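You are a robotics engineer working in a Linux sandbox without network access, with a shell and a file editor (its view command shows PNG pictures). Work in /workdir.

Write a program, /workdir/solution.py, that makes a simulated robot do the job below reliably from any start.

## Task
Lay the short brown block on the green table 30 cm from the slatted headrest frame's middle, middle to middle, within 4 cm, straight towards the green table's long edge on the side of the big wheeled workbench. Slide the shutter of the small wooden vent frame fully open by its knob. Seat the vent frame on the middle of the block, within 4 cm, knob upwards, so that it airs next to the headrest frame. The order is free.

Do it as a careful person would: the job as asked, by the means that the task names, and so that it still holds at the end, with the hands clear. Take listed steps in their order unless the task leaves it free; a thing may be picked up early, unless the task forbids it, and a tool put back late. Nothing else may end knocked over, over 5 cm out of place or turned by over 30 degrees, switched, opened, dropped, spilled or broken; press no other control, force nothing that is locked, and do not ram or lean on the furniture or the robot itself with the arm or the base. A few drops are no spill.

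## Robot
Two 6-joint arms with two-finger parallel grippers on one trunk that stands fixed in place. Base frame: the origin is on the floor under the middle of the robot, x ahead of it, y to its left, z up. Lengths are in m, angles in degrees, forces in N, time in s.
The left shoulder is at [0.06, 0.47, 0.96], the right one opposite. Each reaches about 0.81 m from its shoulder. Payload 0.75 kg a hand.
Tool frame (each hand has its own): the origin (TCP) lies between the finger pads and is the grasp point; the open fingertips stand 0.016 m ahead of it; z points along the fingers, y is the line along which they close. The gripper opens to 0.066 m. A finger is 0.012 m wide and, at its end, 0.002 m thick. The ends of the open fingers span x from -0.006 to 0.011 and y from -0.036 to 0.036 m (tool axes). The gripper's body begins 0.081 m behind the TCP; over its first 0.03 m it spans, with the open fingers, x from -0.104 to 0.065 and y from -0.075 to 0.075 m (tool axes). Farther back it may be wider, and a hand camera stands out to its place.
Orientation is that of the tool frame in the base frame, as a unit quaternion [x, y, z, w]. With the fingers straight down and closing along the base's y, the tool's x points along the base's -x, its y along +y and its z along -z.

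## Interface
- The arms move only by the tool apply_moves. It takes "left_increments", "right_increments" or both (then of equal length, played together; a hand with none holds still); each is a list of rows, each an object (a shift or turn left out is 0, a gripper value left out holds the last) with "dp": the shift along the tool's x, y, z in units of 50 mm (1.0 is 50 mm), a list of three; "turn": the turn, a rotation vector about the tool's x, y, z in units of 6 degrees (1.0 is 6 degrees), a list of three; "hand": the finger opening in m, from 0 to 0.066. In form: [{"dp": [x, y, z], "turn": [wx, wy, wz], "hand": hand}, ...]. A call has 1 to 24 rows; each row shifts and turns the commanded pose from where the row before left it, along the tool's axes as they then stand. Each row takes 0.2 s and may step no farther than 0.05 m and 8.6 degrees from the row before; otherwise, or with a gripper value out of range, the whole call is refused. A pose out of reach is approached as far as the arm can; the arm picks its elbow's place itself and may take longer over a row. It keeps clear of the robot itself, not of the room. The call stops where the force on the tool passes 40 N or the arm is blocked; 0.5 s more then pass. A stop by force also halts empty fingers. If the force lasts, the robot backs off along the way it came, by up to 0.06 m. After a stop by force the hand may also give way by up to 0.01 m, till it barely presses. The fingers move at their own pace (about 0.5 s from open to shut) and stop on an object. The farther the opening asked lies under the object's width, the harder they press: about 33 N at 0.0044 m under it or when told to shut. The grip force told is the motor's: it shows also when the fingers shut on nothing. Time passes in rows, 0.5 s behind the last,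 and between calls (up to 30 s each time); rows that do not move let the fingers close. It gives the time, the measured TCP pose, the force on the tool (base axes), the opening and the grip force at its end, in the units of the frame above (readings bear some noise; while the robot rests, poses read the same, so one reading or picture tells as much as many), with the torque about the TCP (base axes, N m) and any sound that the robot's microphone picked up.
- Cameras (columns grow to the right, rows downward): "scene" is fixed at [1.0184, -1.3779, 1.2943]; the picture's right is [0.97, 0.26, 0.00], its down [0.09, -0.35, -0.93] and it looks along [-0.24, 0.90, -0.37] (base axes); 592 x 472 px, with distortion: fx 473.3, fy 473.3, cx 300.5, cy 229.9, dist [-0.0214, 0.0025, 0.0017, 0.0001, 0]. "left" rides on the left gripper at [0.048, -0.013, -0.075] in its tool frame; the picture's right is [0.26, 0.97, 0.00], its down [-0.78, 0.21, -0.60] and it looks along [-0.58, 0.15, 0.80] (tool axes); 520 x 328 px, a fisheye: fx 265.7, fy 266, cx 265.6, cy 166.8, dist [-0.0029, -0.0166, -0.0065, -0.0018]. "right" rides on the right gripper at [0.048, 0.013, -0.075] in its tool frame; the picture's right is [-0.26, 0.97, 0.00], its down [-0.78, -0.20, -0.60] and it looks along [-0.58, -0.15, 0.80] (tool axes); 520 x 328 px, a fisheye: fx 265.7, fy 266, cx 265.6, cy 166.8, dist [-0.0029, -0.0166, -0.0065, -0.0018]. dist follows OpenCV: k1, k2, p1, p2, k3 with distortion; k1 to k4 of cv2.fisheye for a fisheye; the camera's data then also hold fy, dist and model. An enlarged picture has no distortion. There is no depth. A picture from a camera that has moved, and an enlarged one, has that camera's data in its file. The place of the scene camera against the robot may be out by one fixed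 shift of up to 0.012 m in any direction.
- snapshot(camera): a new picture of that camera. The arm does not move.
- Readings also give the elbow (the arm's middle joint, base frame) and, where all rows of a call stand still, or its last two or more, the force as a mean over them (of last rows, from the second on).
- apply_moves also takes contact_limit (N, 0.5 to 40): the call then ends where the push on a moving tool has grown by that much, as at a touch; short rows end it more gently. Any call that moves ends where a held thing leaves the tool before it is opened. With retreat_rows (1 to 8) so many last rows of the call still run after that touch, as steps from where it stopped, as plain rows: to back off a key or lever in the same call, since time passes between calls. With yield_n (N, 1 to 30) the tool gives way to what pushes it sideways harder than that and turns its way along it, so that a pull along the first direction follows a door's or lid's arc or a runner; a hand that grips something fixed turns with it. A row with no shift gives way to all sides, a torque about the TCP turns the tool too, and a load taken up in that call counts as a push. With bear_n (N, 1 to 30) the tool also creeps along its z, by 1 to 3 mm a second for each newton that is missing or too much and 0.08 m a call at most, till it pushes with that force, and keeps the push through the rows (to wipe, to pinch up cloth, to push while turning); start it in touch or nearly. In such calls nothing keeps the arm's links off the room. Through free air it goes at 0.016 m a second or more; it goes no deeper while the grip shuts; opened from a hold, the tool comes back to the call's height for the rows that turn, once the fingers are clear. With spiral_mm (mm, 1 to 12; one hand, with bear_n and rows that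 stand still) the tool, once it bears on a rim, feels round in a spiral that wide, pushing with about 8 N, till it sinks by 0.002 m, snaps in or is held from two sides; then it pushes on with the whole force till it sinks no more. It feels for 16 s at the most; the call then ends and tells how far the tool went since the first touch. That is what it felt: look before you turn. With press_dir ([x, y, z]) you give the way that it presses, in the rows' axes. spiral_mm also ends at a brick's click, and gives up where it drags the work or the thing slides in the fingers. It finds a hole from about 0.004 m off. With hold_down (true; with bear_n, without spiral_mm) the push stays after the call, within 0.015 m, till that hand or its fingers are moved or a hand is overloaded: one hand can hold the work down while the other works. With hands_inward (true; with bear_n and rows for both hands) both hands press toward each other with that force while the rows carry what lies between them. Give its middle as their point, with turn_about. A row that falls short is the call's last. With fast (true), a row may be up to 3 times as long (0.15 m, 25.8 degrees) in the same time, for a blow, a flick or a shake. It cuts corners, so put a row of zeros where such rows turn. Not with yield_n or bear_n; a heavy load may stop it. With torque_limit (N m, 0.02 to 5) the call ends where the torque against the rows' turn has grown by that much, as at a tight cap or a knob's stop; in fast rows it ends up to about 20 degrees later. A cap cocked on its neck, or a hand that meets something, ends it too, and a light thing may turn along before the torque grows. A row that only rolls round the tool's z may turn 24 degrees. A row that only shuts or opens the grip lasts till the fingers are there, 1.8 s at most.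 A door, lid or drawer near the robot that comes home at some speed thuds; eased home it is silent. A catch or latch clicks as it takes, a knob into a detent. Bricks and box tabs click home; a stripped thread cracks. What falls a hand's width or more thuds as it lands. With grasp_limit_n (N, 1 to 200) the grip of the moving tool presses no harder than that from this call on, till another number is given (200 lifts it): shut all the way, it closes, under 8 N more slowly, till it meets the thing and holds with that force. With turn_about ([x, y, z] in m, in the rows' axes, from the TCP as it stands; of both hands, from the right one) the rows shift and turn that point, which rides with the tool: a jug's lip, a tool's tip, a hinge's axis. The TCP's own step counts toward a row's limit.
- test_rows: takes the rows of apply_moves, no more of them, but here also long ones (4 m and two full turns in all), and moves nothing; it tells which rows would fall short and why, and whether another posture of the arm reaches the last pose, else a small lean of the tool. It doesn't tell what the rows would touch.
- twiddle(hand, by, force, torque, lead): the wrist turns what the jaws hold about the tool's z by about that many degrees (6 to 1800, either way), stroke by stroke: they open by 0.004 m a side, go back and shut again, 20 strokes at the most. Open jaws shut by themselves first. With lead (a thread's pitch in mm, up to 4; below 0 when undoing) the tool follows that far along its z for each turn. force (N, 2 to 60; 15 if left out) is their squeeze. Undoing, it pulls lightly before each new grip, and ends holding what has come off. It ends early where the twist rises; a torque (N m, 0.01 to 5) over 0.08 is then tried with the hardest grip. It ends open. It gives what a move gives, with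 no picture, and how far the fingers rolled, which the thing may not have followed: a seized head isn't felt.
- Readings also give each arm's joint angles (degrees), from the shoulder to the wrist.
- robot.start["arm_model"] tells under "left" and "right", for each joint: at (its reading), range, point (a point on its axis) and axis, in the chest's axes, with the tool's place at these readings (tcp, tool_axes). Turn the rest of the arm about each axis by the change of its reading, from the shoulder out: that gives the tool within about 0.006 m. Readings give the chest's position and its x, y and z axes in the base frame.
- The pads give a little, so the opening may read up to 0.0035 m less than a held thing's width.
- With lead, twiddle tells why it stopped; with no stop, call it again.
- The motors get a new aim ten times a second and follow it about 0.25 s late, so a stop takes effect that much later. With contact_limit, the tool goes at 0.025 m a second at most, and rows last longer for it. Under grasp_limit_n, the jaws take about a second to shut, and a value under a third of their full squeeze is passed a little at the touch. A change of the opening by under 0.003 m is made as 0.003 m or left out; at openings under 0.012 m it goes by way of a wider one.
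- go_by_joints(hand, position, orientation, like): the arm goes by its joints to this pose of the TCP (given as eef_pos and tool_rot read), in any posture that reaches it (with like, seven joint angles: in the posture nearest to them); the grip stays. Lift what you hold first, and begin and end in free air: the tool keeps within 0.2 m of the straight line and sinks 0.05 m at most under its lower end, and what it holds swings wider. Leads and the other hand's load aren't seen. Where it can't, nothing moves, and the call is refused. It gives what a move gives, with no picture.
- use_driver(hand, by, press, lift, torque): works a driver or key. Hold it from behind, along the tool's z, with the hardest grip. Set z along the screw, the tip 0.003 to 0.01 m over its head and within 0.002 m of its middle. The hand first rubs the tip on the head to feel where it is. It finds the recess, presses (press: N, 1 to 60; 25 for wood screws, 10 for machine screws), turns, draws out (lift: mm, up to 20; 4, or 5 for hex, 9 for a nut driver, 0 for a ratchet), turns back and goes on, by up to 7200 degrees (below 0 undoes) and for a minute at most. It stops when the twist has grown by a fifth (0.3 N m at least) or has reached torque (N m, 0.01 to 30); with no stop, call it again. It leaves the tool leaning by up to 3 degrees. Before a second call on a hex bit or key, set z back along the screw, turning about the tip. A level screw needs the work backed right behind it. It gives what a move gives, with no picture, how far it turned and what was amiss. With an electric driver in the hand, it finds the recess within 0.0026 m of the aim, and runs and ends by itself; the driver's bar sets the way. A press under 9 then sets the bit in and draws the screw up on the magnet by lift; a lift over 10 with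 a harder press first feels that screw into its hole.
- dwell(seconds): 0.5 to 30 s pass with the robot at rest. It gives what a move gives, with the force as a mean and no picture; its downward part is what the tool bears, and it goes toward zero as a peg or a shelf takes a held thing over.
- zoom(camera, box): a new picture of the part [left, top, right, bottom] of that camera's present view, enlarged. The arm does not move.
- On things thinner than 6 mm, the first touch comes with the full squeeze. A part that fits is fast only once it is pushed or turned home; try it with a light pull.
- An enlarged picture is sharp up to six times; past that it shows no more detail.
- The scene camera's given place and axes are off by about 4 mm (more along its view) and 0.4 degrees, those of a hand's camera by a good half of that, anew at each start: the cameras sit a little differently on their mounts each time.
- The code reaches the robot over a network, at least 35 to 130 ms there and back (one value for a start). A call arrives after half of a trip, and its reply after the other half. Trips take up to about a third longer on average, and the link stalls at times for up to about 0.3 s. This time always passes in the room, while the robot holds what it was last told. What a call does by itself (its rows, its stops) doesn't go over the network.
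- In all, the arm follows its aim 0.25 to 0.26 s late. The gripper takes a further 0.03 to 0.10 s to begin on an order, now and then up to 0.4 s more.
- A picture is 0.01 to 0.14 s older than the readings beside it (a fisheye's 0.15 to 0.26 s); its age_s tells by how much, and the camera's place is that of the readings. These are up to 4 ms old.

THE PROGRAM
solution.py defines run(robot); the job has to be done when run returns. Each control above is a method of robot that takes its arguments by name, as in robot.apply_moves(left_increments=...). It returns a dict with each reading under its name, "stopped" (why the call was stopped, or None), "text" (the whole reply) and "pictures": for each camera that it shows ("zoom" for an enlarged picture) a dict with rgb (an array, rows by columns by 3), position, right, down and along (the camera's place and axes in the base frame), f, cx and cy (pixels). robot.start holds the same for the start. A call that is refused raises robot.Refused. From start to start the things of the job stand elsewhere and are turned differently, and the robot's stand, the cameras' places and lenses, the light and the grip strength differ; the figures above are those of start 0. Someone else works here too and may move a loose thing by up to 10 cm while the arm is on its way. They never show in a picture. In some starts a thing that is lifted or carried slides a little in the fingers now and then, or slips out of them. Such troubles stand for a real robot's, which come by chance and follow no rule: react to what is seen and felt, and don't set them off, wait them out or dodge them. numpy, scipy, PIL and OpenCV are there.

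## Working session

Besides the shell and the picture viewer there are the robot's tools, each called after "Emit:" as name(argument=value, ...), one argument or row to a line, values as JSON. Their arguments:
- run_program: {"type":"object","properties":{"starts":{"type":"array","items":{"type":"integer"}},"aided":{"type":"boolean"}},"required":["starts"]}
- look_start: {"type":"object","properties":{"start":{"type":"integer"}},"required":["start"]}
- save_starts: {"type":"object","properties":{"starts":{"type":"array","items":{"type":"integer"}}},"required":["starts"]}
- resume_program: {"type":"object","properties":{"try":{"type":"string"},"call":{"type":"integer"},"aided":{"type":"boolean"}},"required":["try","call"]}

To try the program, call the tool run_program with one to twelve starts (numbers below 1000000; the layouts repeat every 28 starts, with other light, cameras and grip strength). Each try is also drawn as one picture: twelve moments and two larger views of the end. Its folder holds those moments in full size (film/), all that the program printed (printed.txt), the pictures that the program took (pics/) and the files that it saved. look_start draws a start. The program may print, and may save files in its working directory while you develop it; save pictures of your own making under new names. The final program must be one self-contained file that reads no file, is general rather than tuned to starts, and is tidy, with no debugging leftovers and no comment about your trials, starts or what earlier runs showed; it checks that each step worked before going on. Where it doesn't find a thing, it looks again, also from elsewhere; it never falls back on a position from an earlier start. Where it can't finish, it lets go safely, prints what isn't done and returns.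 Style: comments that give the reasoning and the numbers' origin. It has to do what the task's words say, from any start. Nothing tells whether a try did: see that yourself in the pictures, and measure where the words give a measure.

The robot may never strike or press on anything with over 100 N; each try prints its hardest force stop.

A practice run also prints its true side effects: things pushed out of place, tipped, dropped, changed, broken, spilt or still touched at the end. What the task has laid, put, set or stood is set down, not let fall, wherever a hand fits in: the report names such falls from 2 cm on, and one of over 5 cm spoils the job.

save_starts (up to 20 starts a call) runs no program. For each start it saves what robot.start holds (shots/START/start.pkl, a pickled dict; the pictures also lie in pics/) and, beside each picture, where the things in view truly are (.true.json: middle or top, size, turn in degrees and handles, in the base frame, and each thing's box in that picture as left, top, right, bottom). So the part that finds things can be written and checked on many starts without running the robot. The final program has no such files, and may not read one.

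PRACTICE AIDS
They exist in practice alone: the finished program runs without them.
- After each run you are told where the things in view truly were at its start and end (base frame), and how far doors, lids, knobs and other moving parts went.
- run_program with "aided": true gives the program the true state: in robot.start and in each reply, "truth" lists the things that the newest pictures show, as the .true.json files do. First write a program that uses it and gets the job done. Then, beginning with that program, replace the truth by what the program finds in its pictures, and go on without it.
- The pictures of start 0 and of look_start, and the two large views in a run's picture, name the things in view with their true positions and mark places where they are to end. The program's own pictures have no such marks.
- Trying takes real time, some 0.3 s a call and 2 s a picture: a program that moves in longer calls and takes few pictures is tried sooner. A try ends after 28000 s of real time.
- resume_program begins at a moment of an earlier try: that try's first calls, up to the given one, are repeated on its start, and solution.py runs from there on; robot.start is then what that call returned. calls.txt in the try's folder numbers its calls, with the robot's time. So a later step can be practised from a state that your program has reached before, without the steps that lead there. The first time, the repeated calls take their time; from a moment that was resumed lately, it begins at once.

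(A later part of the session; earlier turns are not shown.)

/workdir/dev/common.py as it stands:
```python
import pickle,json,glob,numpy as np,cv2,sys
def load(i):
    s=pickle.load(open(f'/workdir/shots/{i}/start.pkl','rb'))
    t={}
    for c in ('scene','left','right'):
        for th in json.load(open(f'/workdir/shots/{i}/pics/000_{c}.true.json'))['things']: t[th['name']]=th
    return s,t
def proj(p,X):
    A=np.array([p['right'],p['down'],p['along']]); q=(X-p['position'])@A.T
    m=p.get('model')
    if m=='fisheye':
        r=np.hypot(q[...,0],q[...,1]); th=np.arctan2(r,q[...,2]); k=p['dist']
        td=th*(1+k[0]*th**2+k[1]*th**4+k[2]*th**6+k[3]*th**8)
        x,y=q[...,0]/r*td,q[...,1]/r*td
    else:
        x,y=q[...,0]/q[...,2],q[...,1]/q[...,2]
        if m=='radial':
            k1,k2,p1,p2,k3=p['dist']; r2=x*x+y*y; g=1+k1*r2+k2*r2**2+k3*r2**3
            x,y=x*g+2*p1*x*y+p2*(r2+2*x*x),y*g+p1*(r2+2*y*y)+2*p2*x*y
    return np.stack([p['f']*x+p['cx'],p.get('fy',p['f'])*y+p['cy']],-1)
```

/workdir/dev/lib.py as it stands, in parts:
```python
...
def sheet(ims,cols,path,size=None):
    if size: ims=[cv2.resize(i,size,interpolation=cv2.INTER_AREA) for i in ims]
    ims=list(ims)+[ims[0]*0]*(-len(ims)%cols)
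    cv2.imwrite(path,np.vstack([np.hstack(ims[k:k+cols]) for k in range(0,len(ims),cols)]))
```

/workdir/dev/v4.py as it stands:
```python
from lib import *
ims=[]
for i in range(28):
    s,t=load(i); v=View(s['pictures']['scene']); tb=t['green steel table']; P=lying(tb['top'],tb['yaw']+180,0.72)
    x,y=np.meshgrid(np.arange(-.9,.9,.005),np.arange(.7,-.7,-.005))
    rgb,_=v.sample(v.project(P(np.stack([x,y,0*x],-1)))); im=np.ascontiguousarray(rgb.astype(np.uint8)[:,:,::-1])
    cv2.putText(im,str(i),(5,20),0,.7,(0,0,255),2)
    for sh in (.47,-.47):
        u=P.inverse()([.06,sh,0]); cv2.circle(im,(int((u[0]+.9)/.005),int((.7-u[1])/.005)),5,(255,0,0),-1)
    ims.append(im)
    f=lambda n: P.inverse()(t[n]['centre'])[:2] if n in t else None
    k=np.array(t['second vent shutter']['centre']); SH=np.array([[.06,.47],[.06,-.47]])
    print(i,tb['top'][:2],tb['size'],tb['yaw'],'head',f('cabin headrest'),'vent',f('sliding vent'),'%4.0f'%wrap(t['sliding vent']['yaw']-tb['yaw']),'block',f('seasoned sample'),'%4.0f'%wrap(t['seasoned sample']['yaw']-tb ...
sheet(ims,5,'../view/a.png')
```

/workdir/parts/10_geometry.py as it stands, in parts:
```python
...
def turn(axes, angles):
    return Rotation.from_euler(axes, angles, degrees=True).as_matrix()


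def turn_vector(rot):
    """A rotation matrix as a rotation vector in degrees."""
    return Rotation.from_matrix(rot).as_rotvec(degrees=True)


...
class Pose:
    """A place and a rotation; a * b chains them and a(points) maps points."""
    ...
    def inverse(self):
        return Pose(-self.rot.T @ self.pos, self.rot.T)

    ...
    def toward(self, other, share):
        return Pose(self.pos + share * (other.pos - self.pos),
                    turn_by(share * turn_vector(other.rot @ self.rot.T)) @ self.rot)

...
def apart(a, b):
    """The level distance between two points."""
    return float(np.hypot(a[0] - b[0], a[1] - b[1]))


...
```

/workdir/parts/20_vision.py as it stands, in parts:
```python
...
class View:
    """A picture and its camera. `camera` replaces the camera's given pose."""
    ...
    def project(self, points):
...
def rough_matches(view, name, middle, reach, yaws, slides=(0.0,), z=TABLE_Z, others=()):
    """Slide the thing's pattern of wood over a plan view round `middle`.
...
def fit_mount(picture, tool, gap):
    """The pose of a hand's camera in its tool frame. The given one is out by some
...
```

View /workdir/view/a.png

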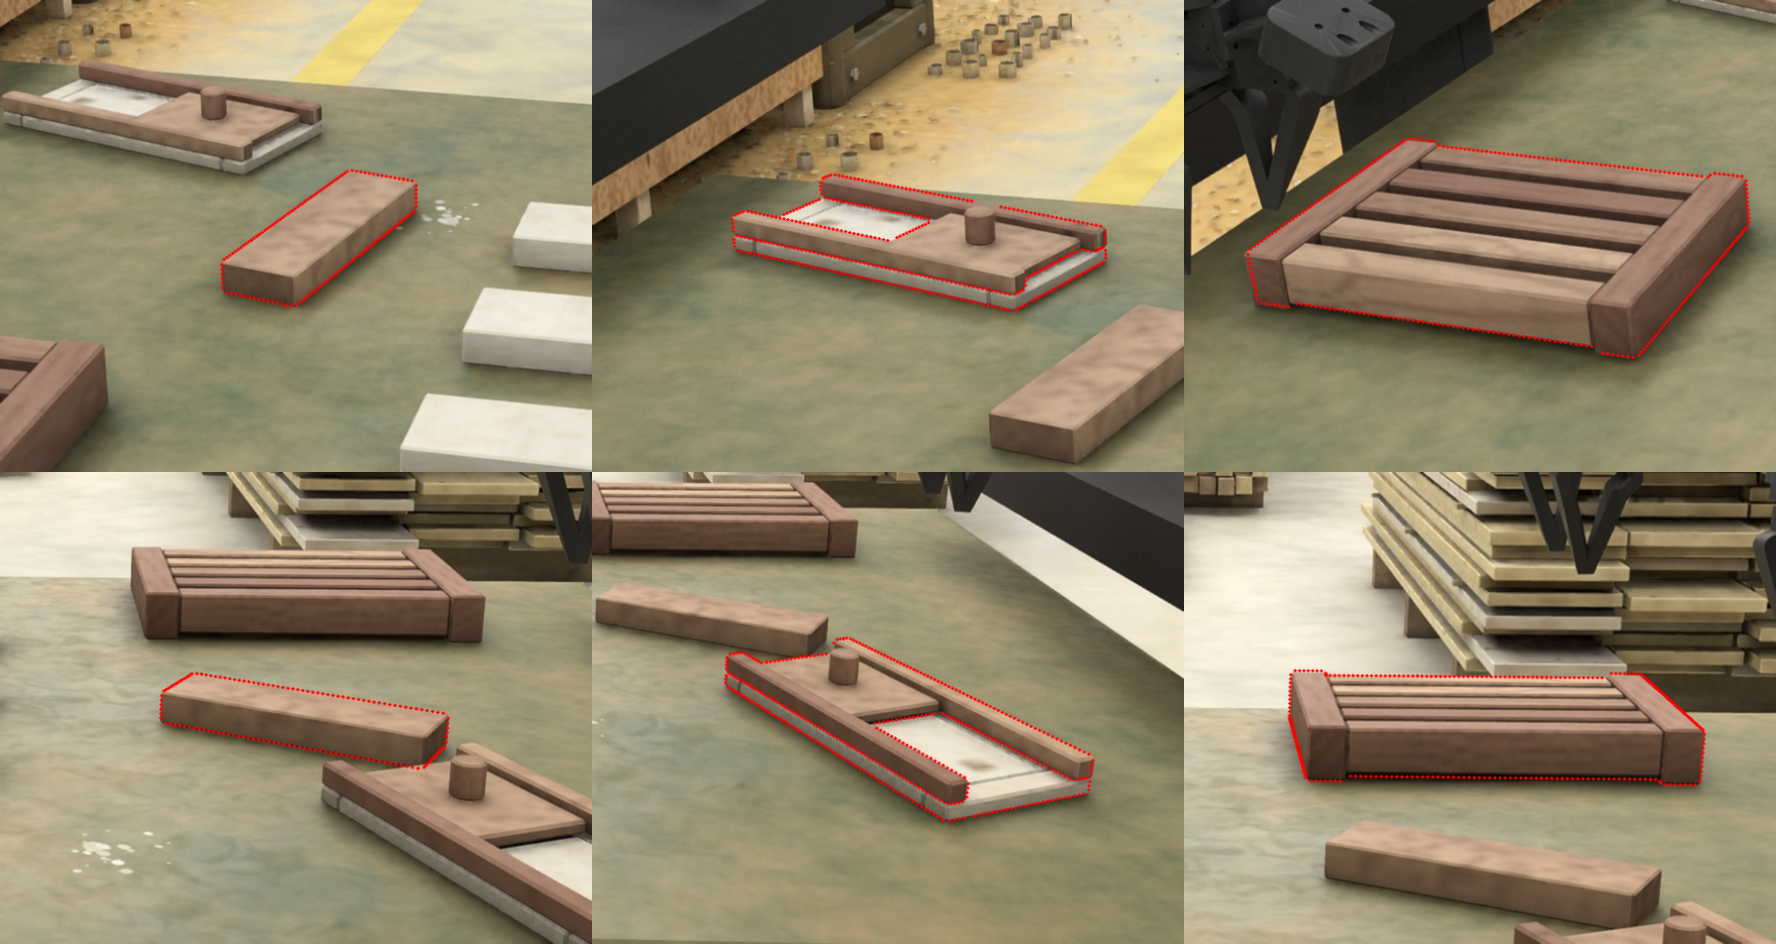

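```bash
cd /workdir/dev; sed -i "s/tb=t\['green steel table'\]/tb=t.get('green steel table',dict(top=[0.874,-0.225,0.7],size=None,yaw=180))/" v4.py; python3 v4.py | tail -19
```

```text
9 [0.874, -0.225] None 180 head [-0.382 -0.241] vent [-0.492  0.291]   -9 block [-0.256  0.053]    4 knob d [0.56 0.65]
10 [0.924, -0.275] [1.0, 0.8] 180.0 head [-0.417 -0.119] vent [-0.474  0.37 ]    0 block [-0.273  0.11 ]  -63 knob d [0.58 0.72]
11 [0.874, -0.225] [1.0, 0.8] 180.0 head [-0.405 -0.18 ] vent [-0.467  0.395]   -8 block [-0.323  0.117]  -10 knob d [0.51 0.75]
12 [0.874, -0.225] [1.0, 0.8] 180.0 head [-0.348 -0.169] vent [-0.496  0.387]  -23 block [-0.25  0.07]   -8 knob d [0.5  0.71]
13 [0.874, -0.225] [1.0, 0.8] 180.0 head [-0.407 -0.264] vent [-0.492  0.316]  -30 block [-0.313  0.077]   70 knob d [0.55 0.65]
14 [0.874, -0.225] [1.0, 0.8] 180.0 head [-0.357 -0.175] vent [-0.371  0.398]   23 block [-0.33   0.216]   -9 knob d [0.57 0.83]
15 [0.625, 0.374] [1.0, 0.8] -90.0 head None vent [-0.471  0.317]   53 block [-0.24   0.057]   43 knob d [0.57 0.46]
16 [0.874, -0.225] [1.0, 0.8] 180.0 head [-0.353 -0.285] vent [-0.464  0.298]  -30 block [-0.25   0.051]  -39 knob d [0.58 0.65]
17 [0.874, -0.175] [1.0, 0.8] 180.0 head [-0.477 -0.174] vent [-0.482  0.366]  -29 block [-0.346  0.09 ]   33 knob d [0.49 0.74]
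18 [0.874, -0.225] [1.0, 0.8] -180.0 head [-0.409 -0.098] vent [-0.474  0.451]    0 block [-0.286  0.19 ]  -85 knob d [0.47 0.8 ]
19 [0.495, -0.742] [1.0, 0.8] 135.0 head None vent [-0.501  0.32 ]   70 block [-0.248  0.107]    4 knob d [0.71 0.49]
20 [0.874, -0.225] [1.0, 0.8] 180.0 head [-0.319 -0.052] vent [-0.474  0.463]    0 block [-0.287  0.372]   87 knob d [0.46 0.81]
21 [0.874, -0.225] None 180 head [-0.36  -0.052] vent [-0.424  0.448]    0 block [-0.264  0.159]  -52 knob d [0.51 0.83]
22 [0.874, -0.225] [1.0, 0.8] 180.0 head [-0.386 -0.371] vent [-0.463  0.248]   22 block [-0.259  0.003]  -49 knob d [0.59 0.66]
23 [0.924, -0.225] [1.0, 0.8] 180.0 head [-0.372 -0.201] vent [-0.415  0.404]   -2 block [-0.396  0.186]   52 knob d [0.59 0.82]
24 [0.874, -0.225] [1.0, 0.8] 180.0 head [-0.362 -0.223] vent [-0.488  0.34 ]   30 block [-0.358  0.158]  -11 knob d [0.5  0.72]
25 [0.874, -0.225] [1.0, 0.8] 180.0 head [-0.431 -0.33 ] vent [-0.444  0.209]   35 block [-0.325 -0.041]  -24 knob d [0.62 0.64]
26 [0.874, -0.225] [1.0, 0.8] 180.0 head [-0.411 -0.292] vent [-0.477  0.295]  -65 block [-0.302 -0.063]    4 knob d [0.58 0.61]
27 [0.874, -0.225] [1.0, 0.8] -180.0 head [-0.382 -0.368] vent [-0.495  0.179]  -45 block [-0.26  -0.028]   86 knob d [0.66 0.53]
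```

View /workdir/view/a.png

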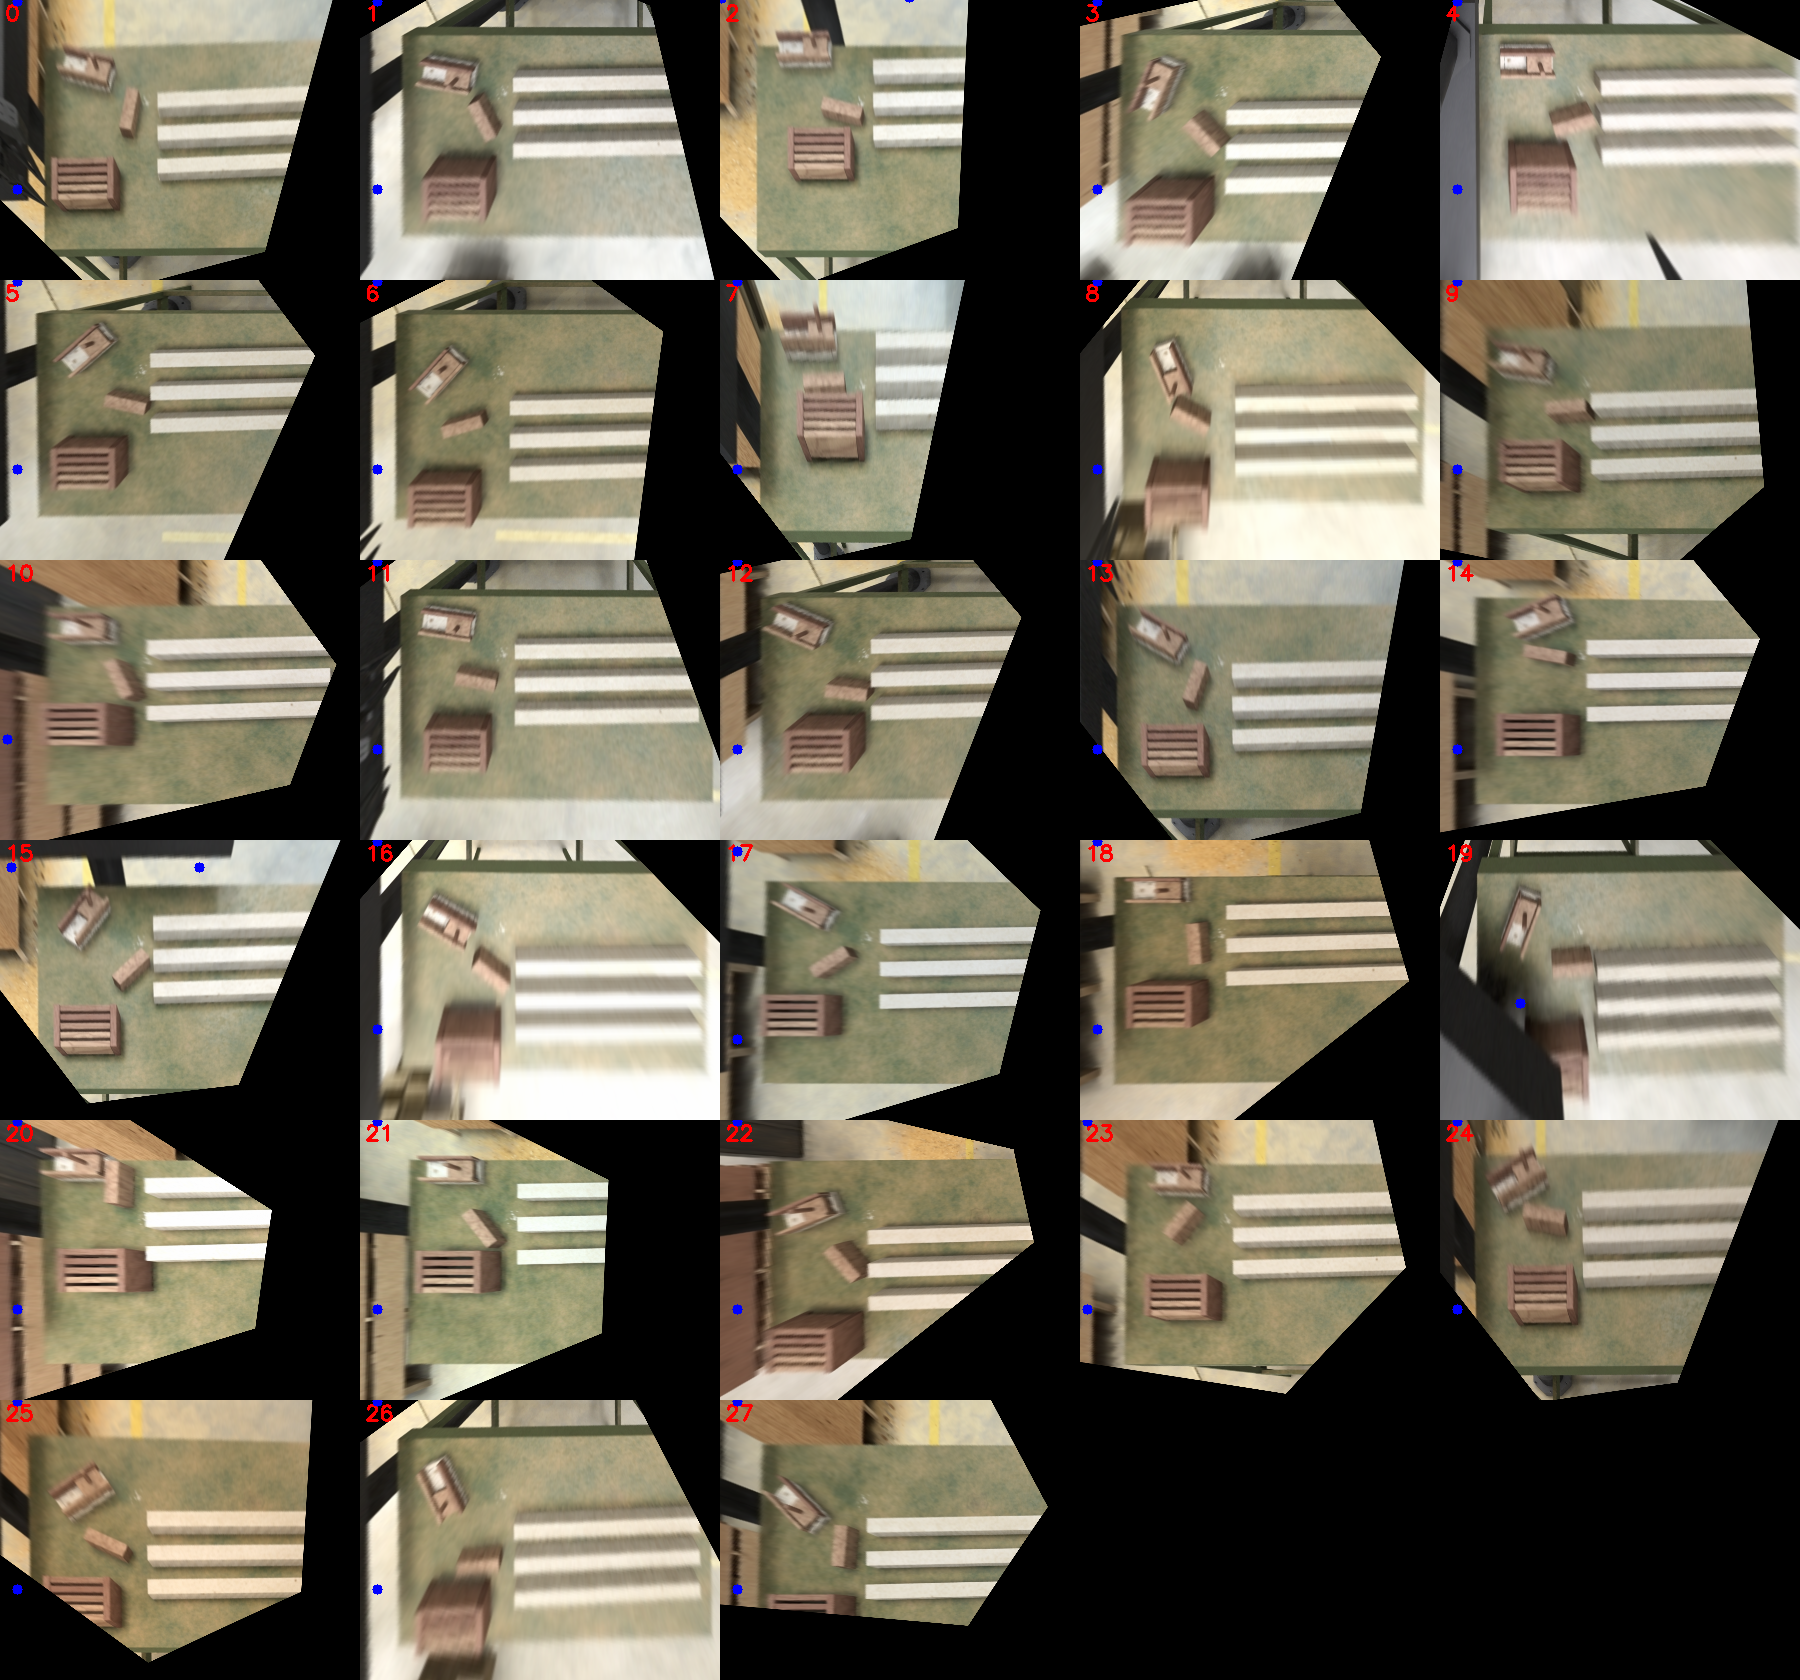

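```bash
cd /workdir/dev; cat > v5.py <<'E'
from lib import *
s,t=load(0)
print([(j['range']) for j in s['arm_model']['left']['joints']] if 'joints' in s['arm_model']['left'] else s['arm_model']['left'])
for i in (0,4,5,8,13,20):
    d=pickle.load(open(f'../runs/009_start{i}/log.pkl','rb'))
    for h in ('left','right'):
        L=[(q0,q1,qm) for hh,q0,q1,qm,_ in d['lag'] if hh==h and q0 is not None]
        o=[]
        for j in range(6):
            A=np.array([[1,np.sign(q1[j]-q0[j])] for q0,q1,qm in L if abs(qm[j]-q0[j])>.5]); b=np.array([q1[j]-qm[j] for q0,q1,qm in L if abs(qm[j]-q0[j])>.5])
            o.append(np.linalg.lstsq(A,b,rcond=None)[0])
        print(i,h,np.array(o).T.round(2).tolist())
ims=[]
for i in (0,19,5,14):
    s,t=load(i); v=View(s['pictures']['scene']); im=cv2.resize(np.clip((v.rgb/255)**.6*255,0,255).astype(np.uint8)[:,:,::-1],None,fx=1.5,fy=1.5)
    lo,hi=np.array([-.16,-.58,.83]),np.array([.16,.58,.89])
    for ax in range(3):
        for a in (0,1):
            for b in (0,1):
                p=np.zeros((60,3)); p[:,ax]=np.linspace(lo[ax],hi[ax],60); p[:,(ax+1)%3]=(lo,hi)[a][(ax+1)%3]; p[:,(ax+2)%3]=(lo,hi)[b][(ax+2)%3]
                for u in v.project(p): cv2.circle(im,tuple((u*1.5).astype(int)),1,(0,0,255),-1)
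    ims.append(im)
sheet(ims,2,'../view/a.png')
E
python3 v5.py
```

```text
{'at': [36.45, 23.96, 0.0, 81.49, 0.0, 75.31, 36.24], 'range': [[-175.0, 175.0], [-104.0, 70.0], [0.0, 0.0], [2.0, 178.0], [-175.0, 175.0], [-105.0, 126.0], [-175.0, 175.0]], 'point': [[0.06, 0.47, -0.0481], [0.06, 0.47, 0.0], [0.06, 0.47, 0.0], [0.2018, 0.3653, 0.25], [0.3568, 0.2507, 0.1967], [0.4343, 0.1935, 0.17], [0.4332, 0.1943, 0.0653]], 'axis': [[0.0, 0.0, -1.0], [0.5942, 0.8043, 0.0], [0.0, 0.0, 0.0], [0.5942, 0.8043, 0.0], [-0.7752, 0.5727, 0.2665], [0.5942, 0.8043, 0.0001], [0.0107, -0.0079, 0.9999]], 'slides': [False, False, False, False, False, False, False], 'tcp': [0.4323, 0.195, -0.0297], 'tool_axes': [[-0.9999, 0.0029, 0.0099], [0.003, 1.0, 0.0079], [-0.0099, 0.0079, -0.9999]]}
0 left [[-0.01, -0.08, -0.06, -0.32, -0.06, 0.1], [0.16, 0.89, 0.29, -0.18, -0.02, -0.07]]
0 right [[-0.1, -0.96, -0.35, 1.5, -0.09, -0.86], [-0.04, 0.78, 0.34, -0.05, -0.08, 0.39]]
4 left [[-0.02, 0.14, 0.03, -0.78, -0.02, 0.4], [0.18, 0.6, 0.49, -0.07, 0.28, 0.12]]
4 right [[-0.08, -0.97, -0.05, 1.34, -0.09, -0.61], [-0.01, 0.5, 0.26, 0.17, 0.33, -0.08]]
5 left [[-0.07, 0.08, -0.05, 0.41, -0.24, -0.18], [0.28, 0.7, 0.41, 0.35, 0.35, 0.55]]
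5 right [[-0.04, -0.25, -0.31, -0.18, 0.19, 0.04], [0.12, 0.96, 0.37, 0.17, 0.17, 0.06]]
8 left [[-0.09, -0.21, -0.17, 0.04, 0.2, 0.01], [0.09, 1.07, 0.55, 0.14, 0.32, 0.09]]
8 right [[0.09, 0.11, -0.23, -0.02, -0.09, 0.01], [0.04, 0.83, 0.3, -0.41, 0.23, -0.39]]
13 left [[0.03, -0.16, -0.13, 0.11, -0.02, 0.06], [0.2, 0.96, 0.47, 0.09, 0.37, 0.1]]
13 right [[0.14, -0.23, 0.03, -0.47, -0.22, 0.54], [0.14, 0.85, 0.44, -0.0, 0.1, 0.25]]
20 left [[-0.04, -0.08, 0.1, -0.38, -0.27, 0.23], [0.16, 0.59, 0.42, 0.21, 0.12, 0.02]]
20 right [[-0.08, -0.54, -0.39, -0.43, 0.28, 0.01], [0.08, 0.54, -0.39, 0.43, -0.28, -0.01]]
```

View /workdir/view/a.png

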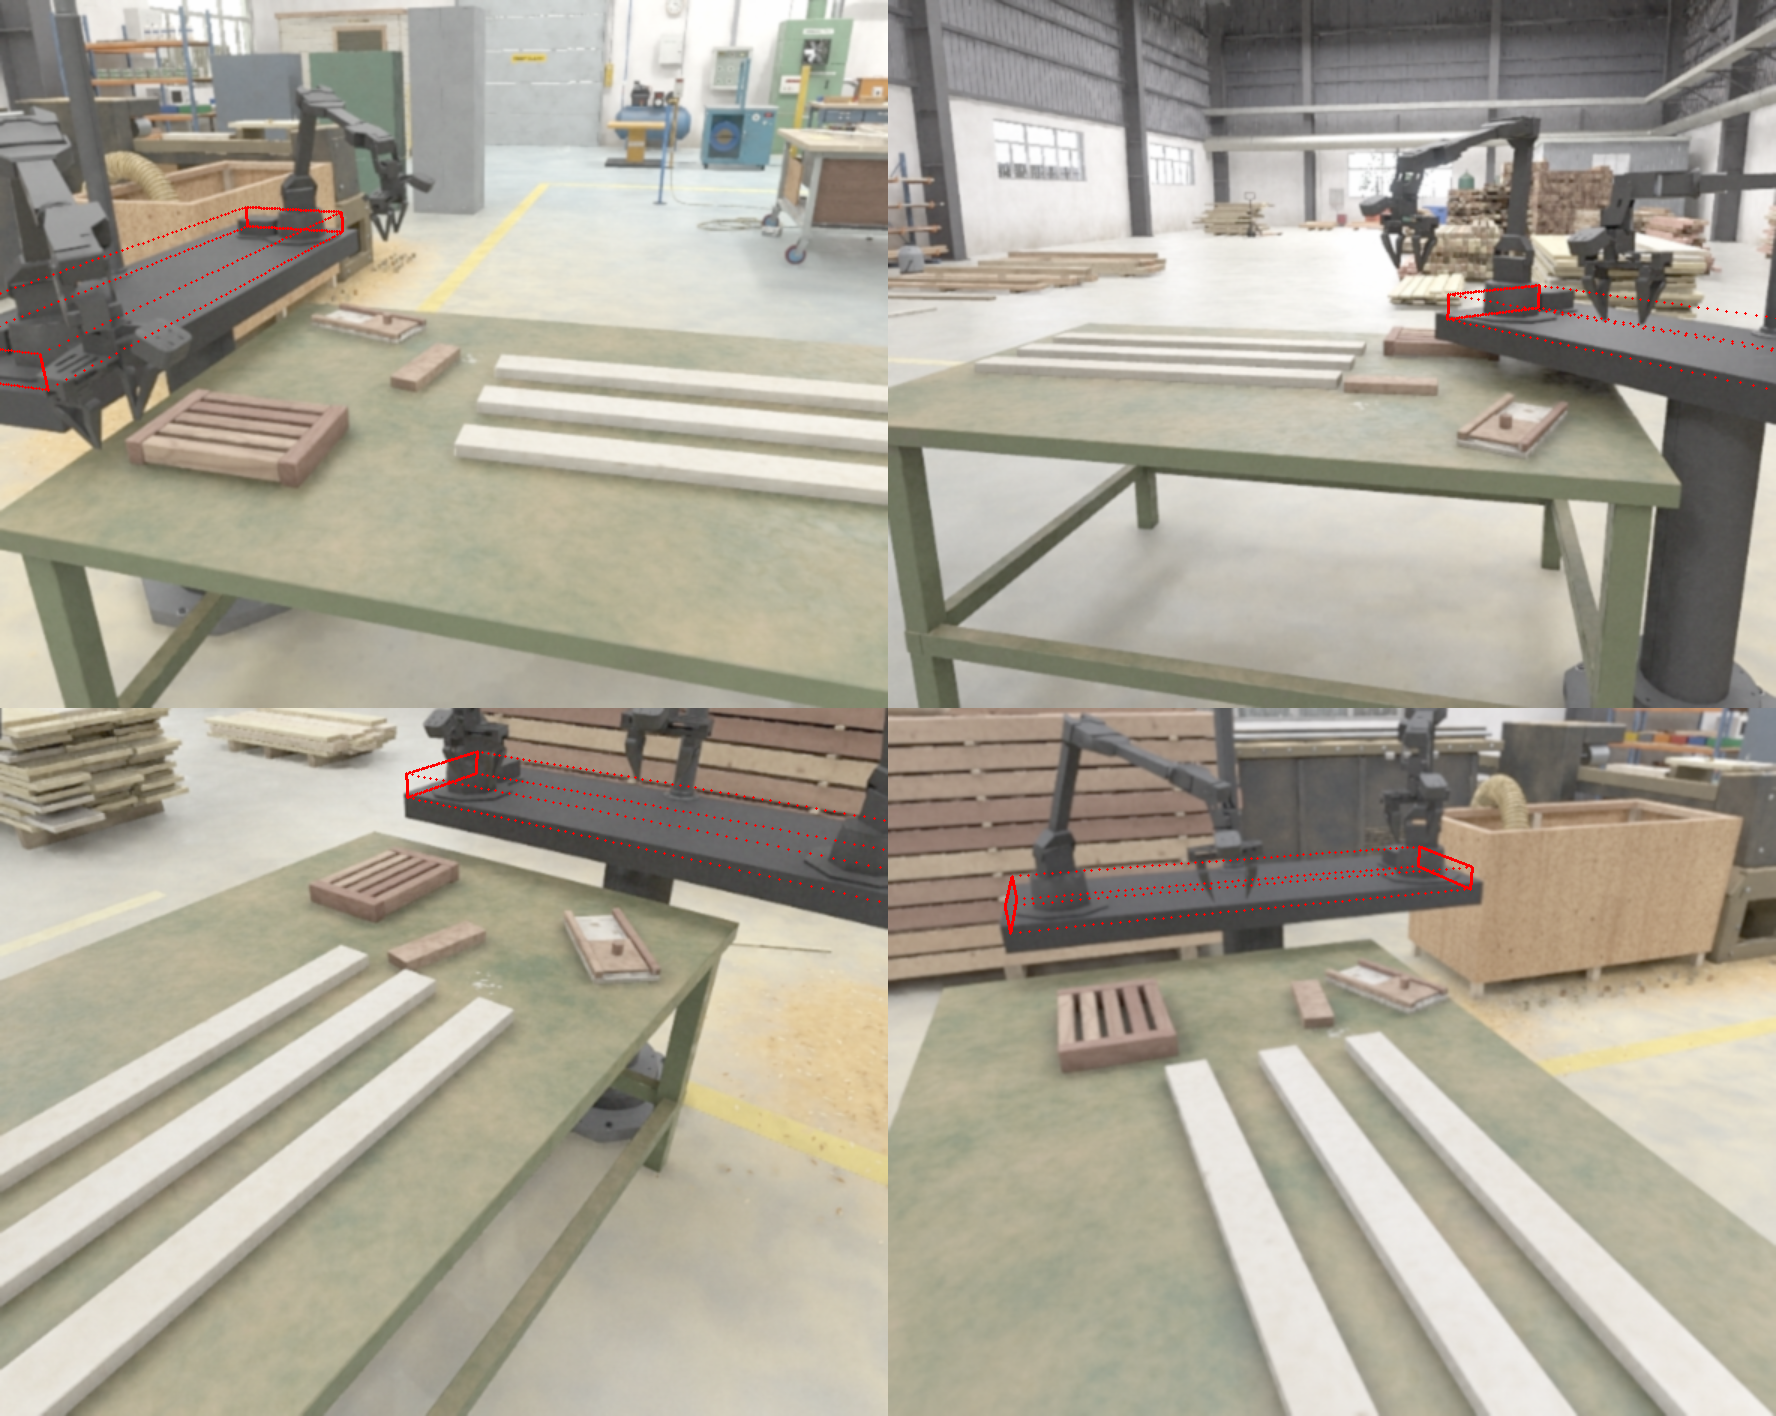

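```bash
cd /workdir; cat > parts/30_arm.py <<'E'


# ---------------------------------------------------------------- the arms
# Lengths and ranges are those of robot.start["arm_model"]. The six joints turn
# about z, y, y, z, y, z in this order, and the last three meet in the wrist.

SHOULDER = {"left": np.array([0.06, 0.47, 0.96]), "right": np.array([0.06, -0.47, 0.96])}
UPPER_ARM, FOREARM, HAND_LENGTH = np.array([0.06, 0.0, 0.3]), 0.3, 0.2
OPEN = 0.066


def joints_for(side, pos, rot):
    """The joint angles for tool poses (arrays of any shape). Out of reach,
    the elbow is straight, which is at 11 degrees."""
    wrist = pos - HAND_LENGTH * rot[..., 2] - SHOULDER[side]
    out, upper = np.hypot(wrist[..., 0], wrist[..., 1]), np.linalg.norm(UPPER_ARM)
    bend = np.arccos(np.clip(((wrist ** 2).sum(-1) - upper ** 2 - FOREARM ** 2)
                             / (2 * upper * FOREARM), -1, 1))
    swing = np.arctan2(wrist[..., 1], wrist[..., 0])
    lean = (np.arctan2(out, wrist[..., 2])
            - np.arctan2(FOREARM * np.sin(bend), upper + FOREARM * np.cos(bend)))
    forearm = Rotation.from_euler("ZY", np.stack([swing, lean + bend], -1).reshape(-1, 2))
    rest = forearm.inv().as_matrix().reshape(swing.shape + (3, 3)) @ rot
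    crank = np.arctan2(UPPER_ARM[0], UPPER_ARM[2])
    return np.degrees(np.stack([swing, lean - crank, bend + crank,
                                np.arctan2(rest[..., 1, 2], rest[..., 0, 2]),
                                np.arccos(np.clip(rest[..., 2, 2], -1, 1)),
                                np.arctan2(rest[..., 2, 1], -rest[..., 2, 0])], -1))


def tool_for(side, joints):
    forearm = turn("ZY", [joints[0], joints[1] + joints[2]])
    rot = forearm @ turn("ZYZ", joints[3:])
    return Pose(SHOULDER[side] + turn("ZY", joints[:2]) @ UPPER_ARM
                + FOREARM * forearm[:, 2] + HAND_LENGTH * rot[:, 2], rot)


def hand_rot(yaw, tilt):
    """Fingers down and closing across the heading `yaw`, their tips swung
    forward along that heading by `tilt`."""
    return turn("ZY", [yaw, 180 - tilt])


def slack(joints):
    """Degrees by which friction keeps each joint behind its command, as measured
    in free moves, less a fifth so that making up for it doesn't overshoot. The
    shoulder's grows with the load of the outstretched arm."""
    return np.array([0.13, 0.5 + 0.25 * np.sin(np.radians(max(joints[1], 0))), 0.32, 0.08, 0.18, 0.08])


def steps_between(a, b, shift, angle):
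    """Evenly spaced poses after a, up to b, at most `shift` m and `angle` degrees apart."""
    count = int(np.ceil(max(np.linalg.norm(b.pos - a.pos) / shift,
                            np.linalg.norm(turn_vector(a.rot.T @ b.rot)) / angle, 1)))
    return [a.toward(b, (k + 1) / count) for k in range(count)]


class Arm:
    """One arm. Its targets are true tool poses: `error` is the true tool in the
    frame that the motors read, and is learnt from the hand's camera."""

    def __init__(self, robot, side):
        self.robot, self.side, self.error = robot, side, Pose()
        self.note(robot.start)
        self.anchor()
        self.mount = fit_mount(robot.start["pictures"][side], self.read, self.gap)

    def note(self, reply):
        self.read = Pose(reply[f"{self.side}_eef_pos"],
                         Rotation.from_quat(reply[f"{self.side}_tool_rot"]).as_matrix())
        self.joints = joints_for(self.side, self.read.pos, self.read.rot)
        self.gap = reply[f"{self.side}_finger_gap"]

    def anchor(self):
        """At the start and after a stop, the command lies where the tool is.
        `aim` is where the joints were last meant to be, `sense` the way they last went."""
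        self.command, self.aim, self.sense = self.joints, self.joints, np.zeros(6)

    @property
    def tool(self):
        return self.read * self.error

    def joints_at(self, target):
        read = target * self.error.inverse()
        return joints_for(self.side, read.pos, read.rot)

    def view(self):
        picture = self.robot.snapshot(camera=self.side)["pictures"][self.side]
        return View(picture, self.tool * self.mount)

    def play(self, rows):
        """Run rows, 24 to a call. False if the arm was stopped."""
        for first in range(0, len(rows), 24):
            reply = self.robot.apply_moves(**{f"{self.side}_increments": rows[first:first + 24]})
            self.note(reply)
            if reply["stopped"]:
                self.anchor()
                return False
        return True

    def follow(self, path, hand=None, pressing=False):
        """Take the joints along a path. The command leads each joint by its slack
        and by what it was last found to trail. What a touch holds back is no
        trailing, so nothing is learnt from a move that is `pressing`."""
        lead = self.command - self.aim - slack(self.aim) * self.sense
        last, mark, rows = tool_for(self.side, self.command), self.aim, []
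        for joints in path:
            moved = np.abs(joints - mark) > 0.03
            self.sense = np.where(moved, np.sign(joints - mark), self.sense)
            mark = np.where(moved, joints, mark)
            self.command = joints + lead + slack(joints) * self.sense
            for pose in steps_between(last, tool_for(self.side, self.command), 0.048, 8.0):
                step, last = last.inverse() * pose, pose
                rows.append({"dp": (step.pos / 0.05).tolist(), "turn": (turn_vector(step.rot) / 6).tolist()})
        if hand is not None:
            rows[0]["hand"] = hand
        done = self.play(rows + [{"dp": [0, 0, 0]}])    # a still row lets the arm come to rest
        self.aim = path[-1] if done and pressing else self.joints
        return done

    def move(self, *targets, step=0.02, pressing=False):
        """Go through the targets in straight lines, `step` m in each 0.2 s."""
        last, path = tool_for(self.side, self.aim) * self.error, []
        for target in targets:
            path += [self.joints_at(pose) for pose in steps_between(last, target, step, 200 * step)]
            last = target
        return self.follow(path, pressing=pressing)

    def swing(self, joints, hand=None):
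        """Go by the joints, well above the table: that passes no awkward posture."""
        count = int(np.abs(joints - self.aim).max() / 5) + 1
        return self.follow(list(np.linspace(self.aim, joints, count + 1)[1:]), hand)

    def settle(self, target, tolerance=0.003, step=0.02):
        """Move, then make up what is missing. False if the arm can't get there."""
        for _ in range(4):
            self.move(target, step=step)
            if np.linalg.norm(self.tool.pos - target.pos) < tolerance:
                break
        return np.linalg.norm(self.tool.pos - target.pos) < 0.012

    def fingers(self, opening):
        self.play([{"hand": opening}, {"dp": [0, 0, 0]}, {"dp": [0, 0, 0]}])
E
cat > parts/25_scene.py <<'E'


# ------------------------------------------------------------ finding things

WORK_MIDDLE, WORK_REACH = np.array([0.45, 0.0]), 0.9    # a square round all that the arms reach
SLIDES = tuple(np.linspace(0, TRAVEL, 6))


def quality(thing):
    """Above 0.7 the picture bears a fit out. A glimpse counts for less."""
    return thing.support * min(1.0, 0.5 + thing.shown / 0.7)


def candidates(view, name, slide, others, count=4):
    """The best rough matches for a thing anywhere in a view, no two in one place."""
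    yaws = np.arange(0, 360 if name == "vent" else 180, 10)
    found = []
    for _ in range(count):
        score, thing = rough_matches(view, name, WORK_MIDDLE, WORK_REACH, yaws, (slide,),
                                     TABLE_Z, [*others, *found])[0]
        if score < 0.25:
            return
        found.append(thing)
        yield thing
E
grep -n "def rough_matches" -A32 parts/20_vision.py | head -5
```

```text
73:def rough_matches(view, name, middle, reach, yaws, slides=(0.0,), z=TABLE_Z, others=()):
74-    """Slide the thing's pattern of wood over a plan view round `middle`.
75-    Returns (score, thing) for the best place of each yaw and slide, best first.
76-    What is hidden, or belongs to the things `others`, counts neither way."""
77-    step, top = 0.004, z + SIZE[name][2]
```

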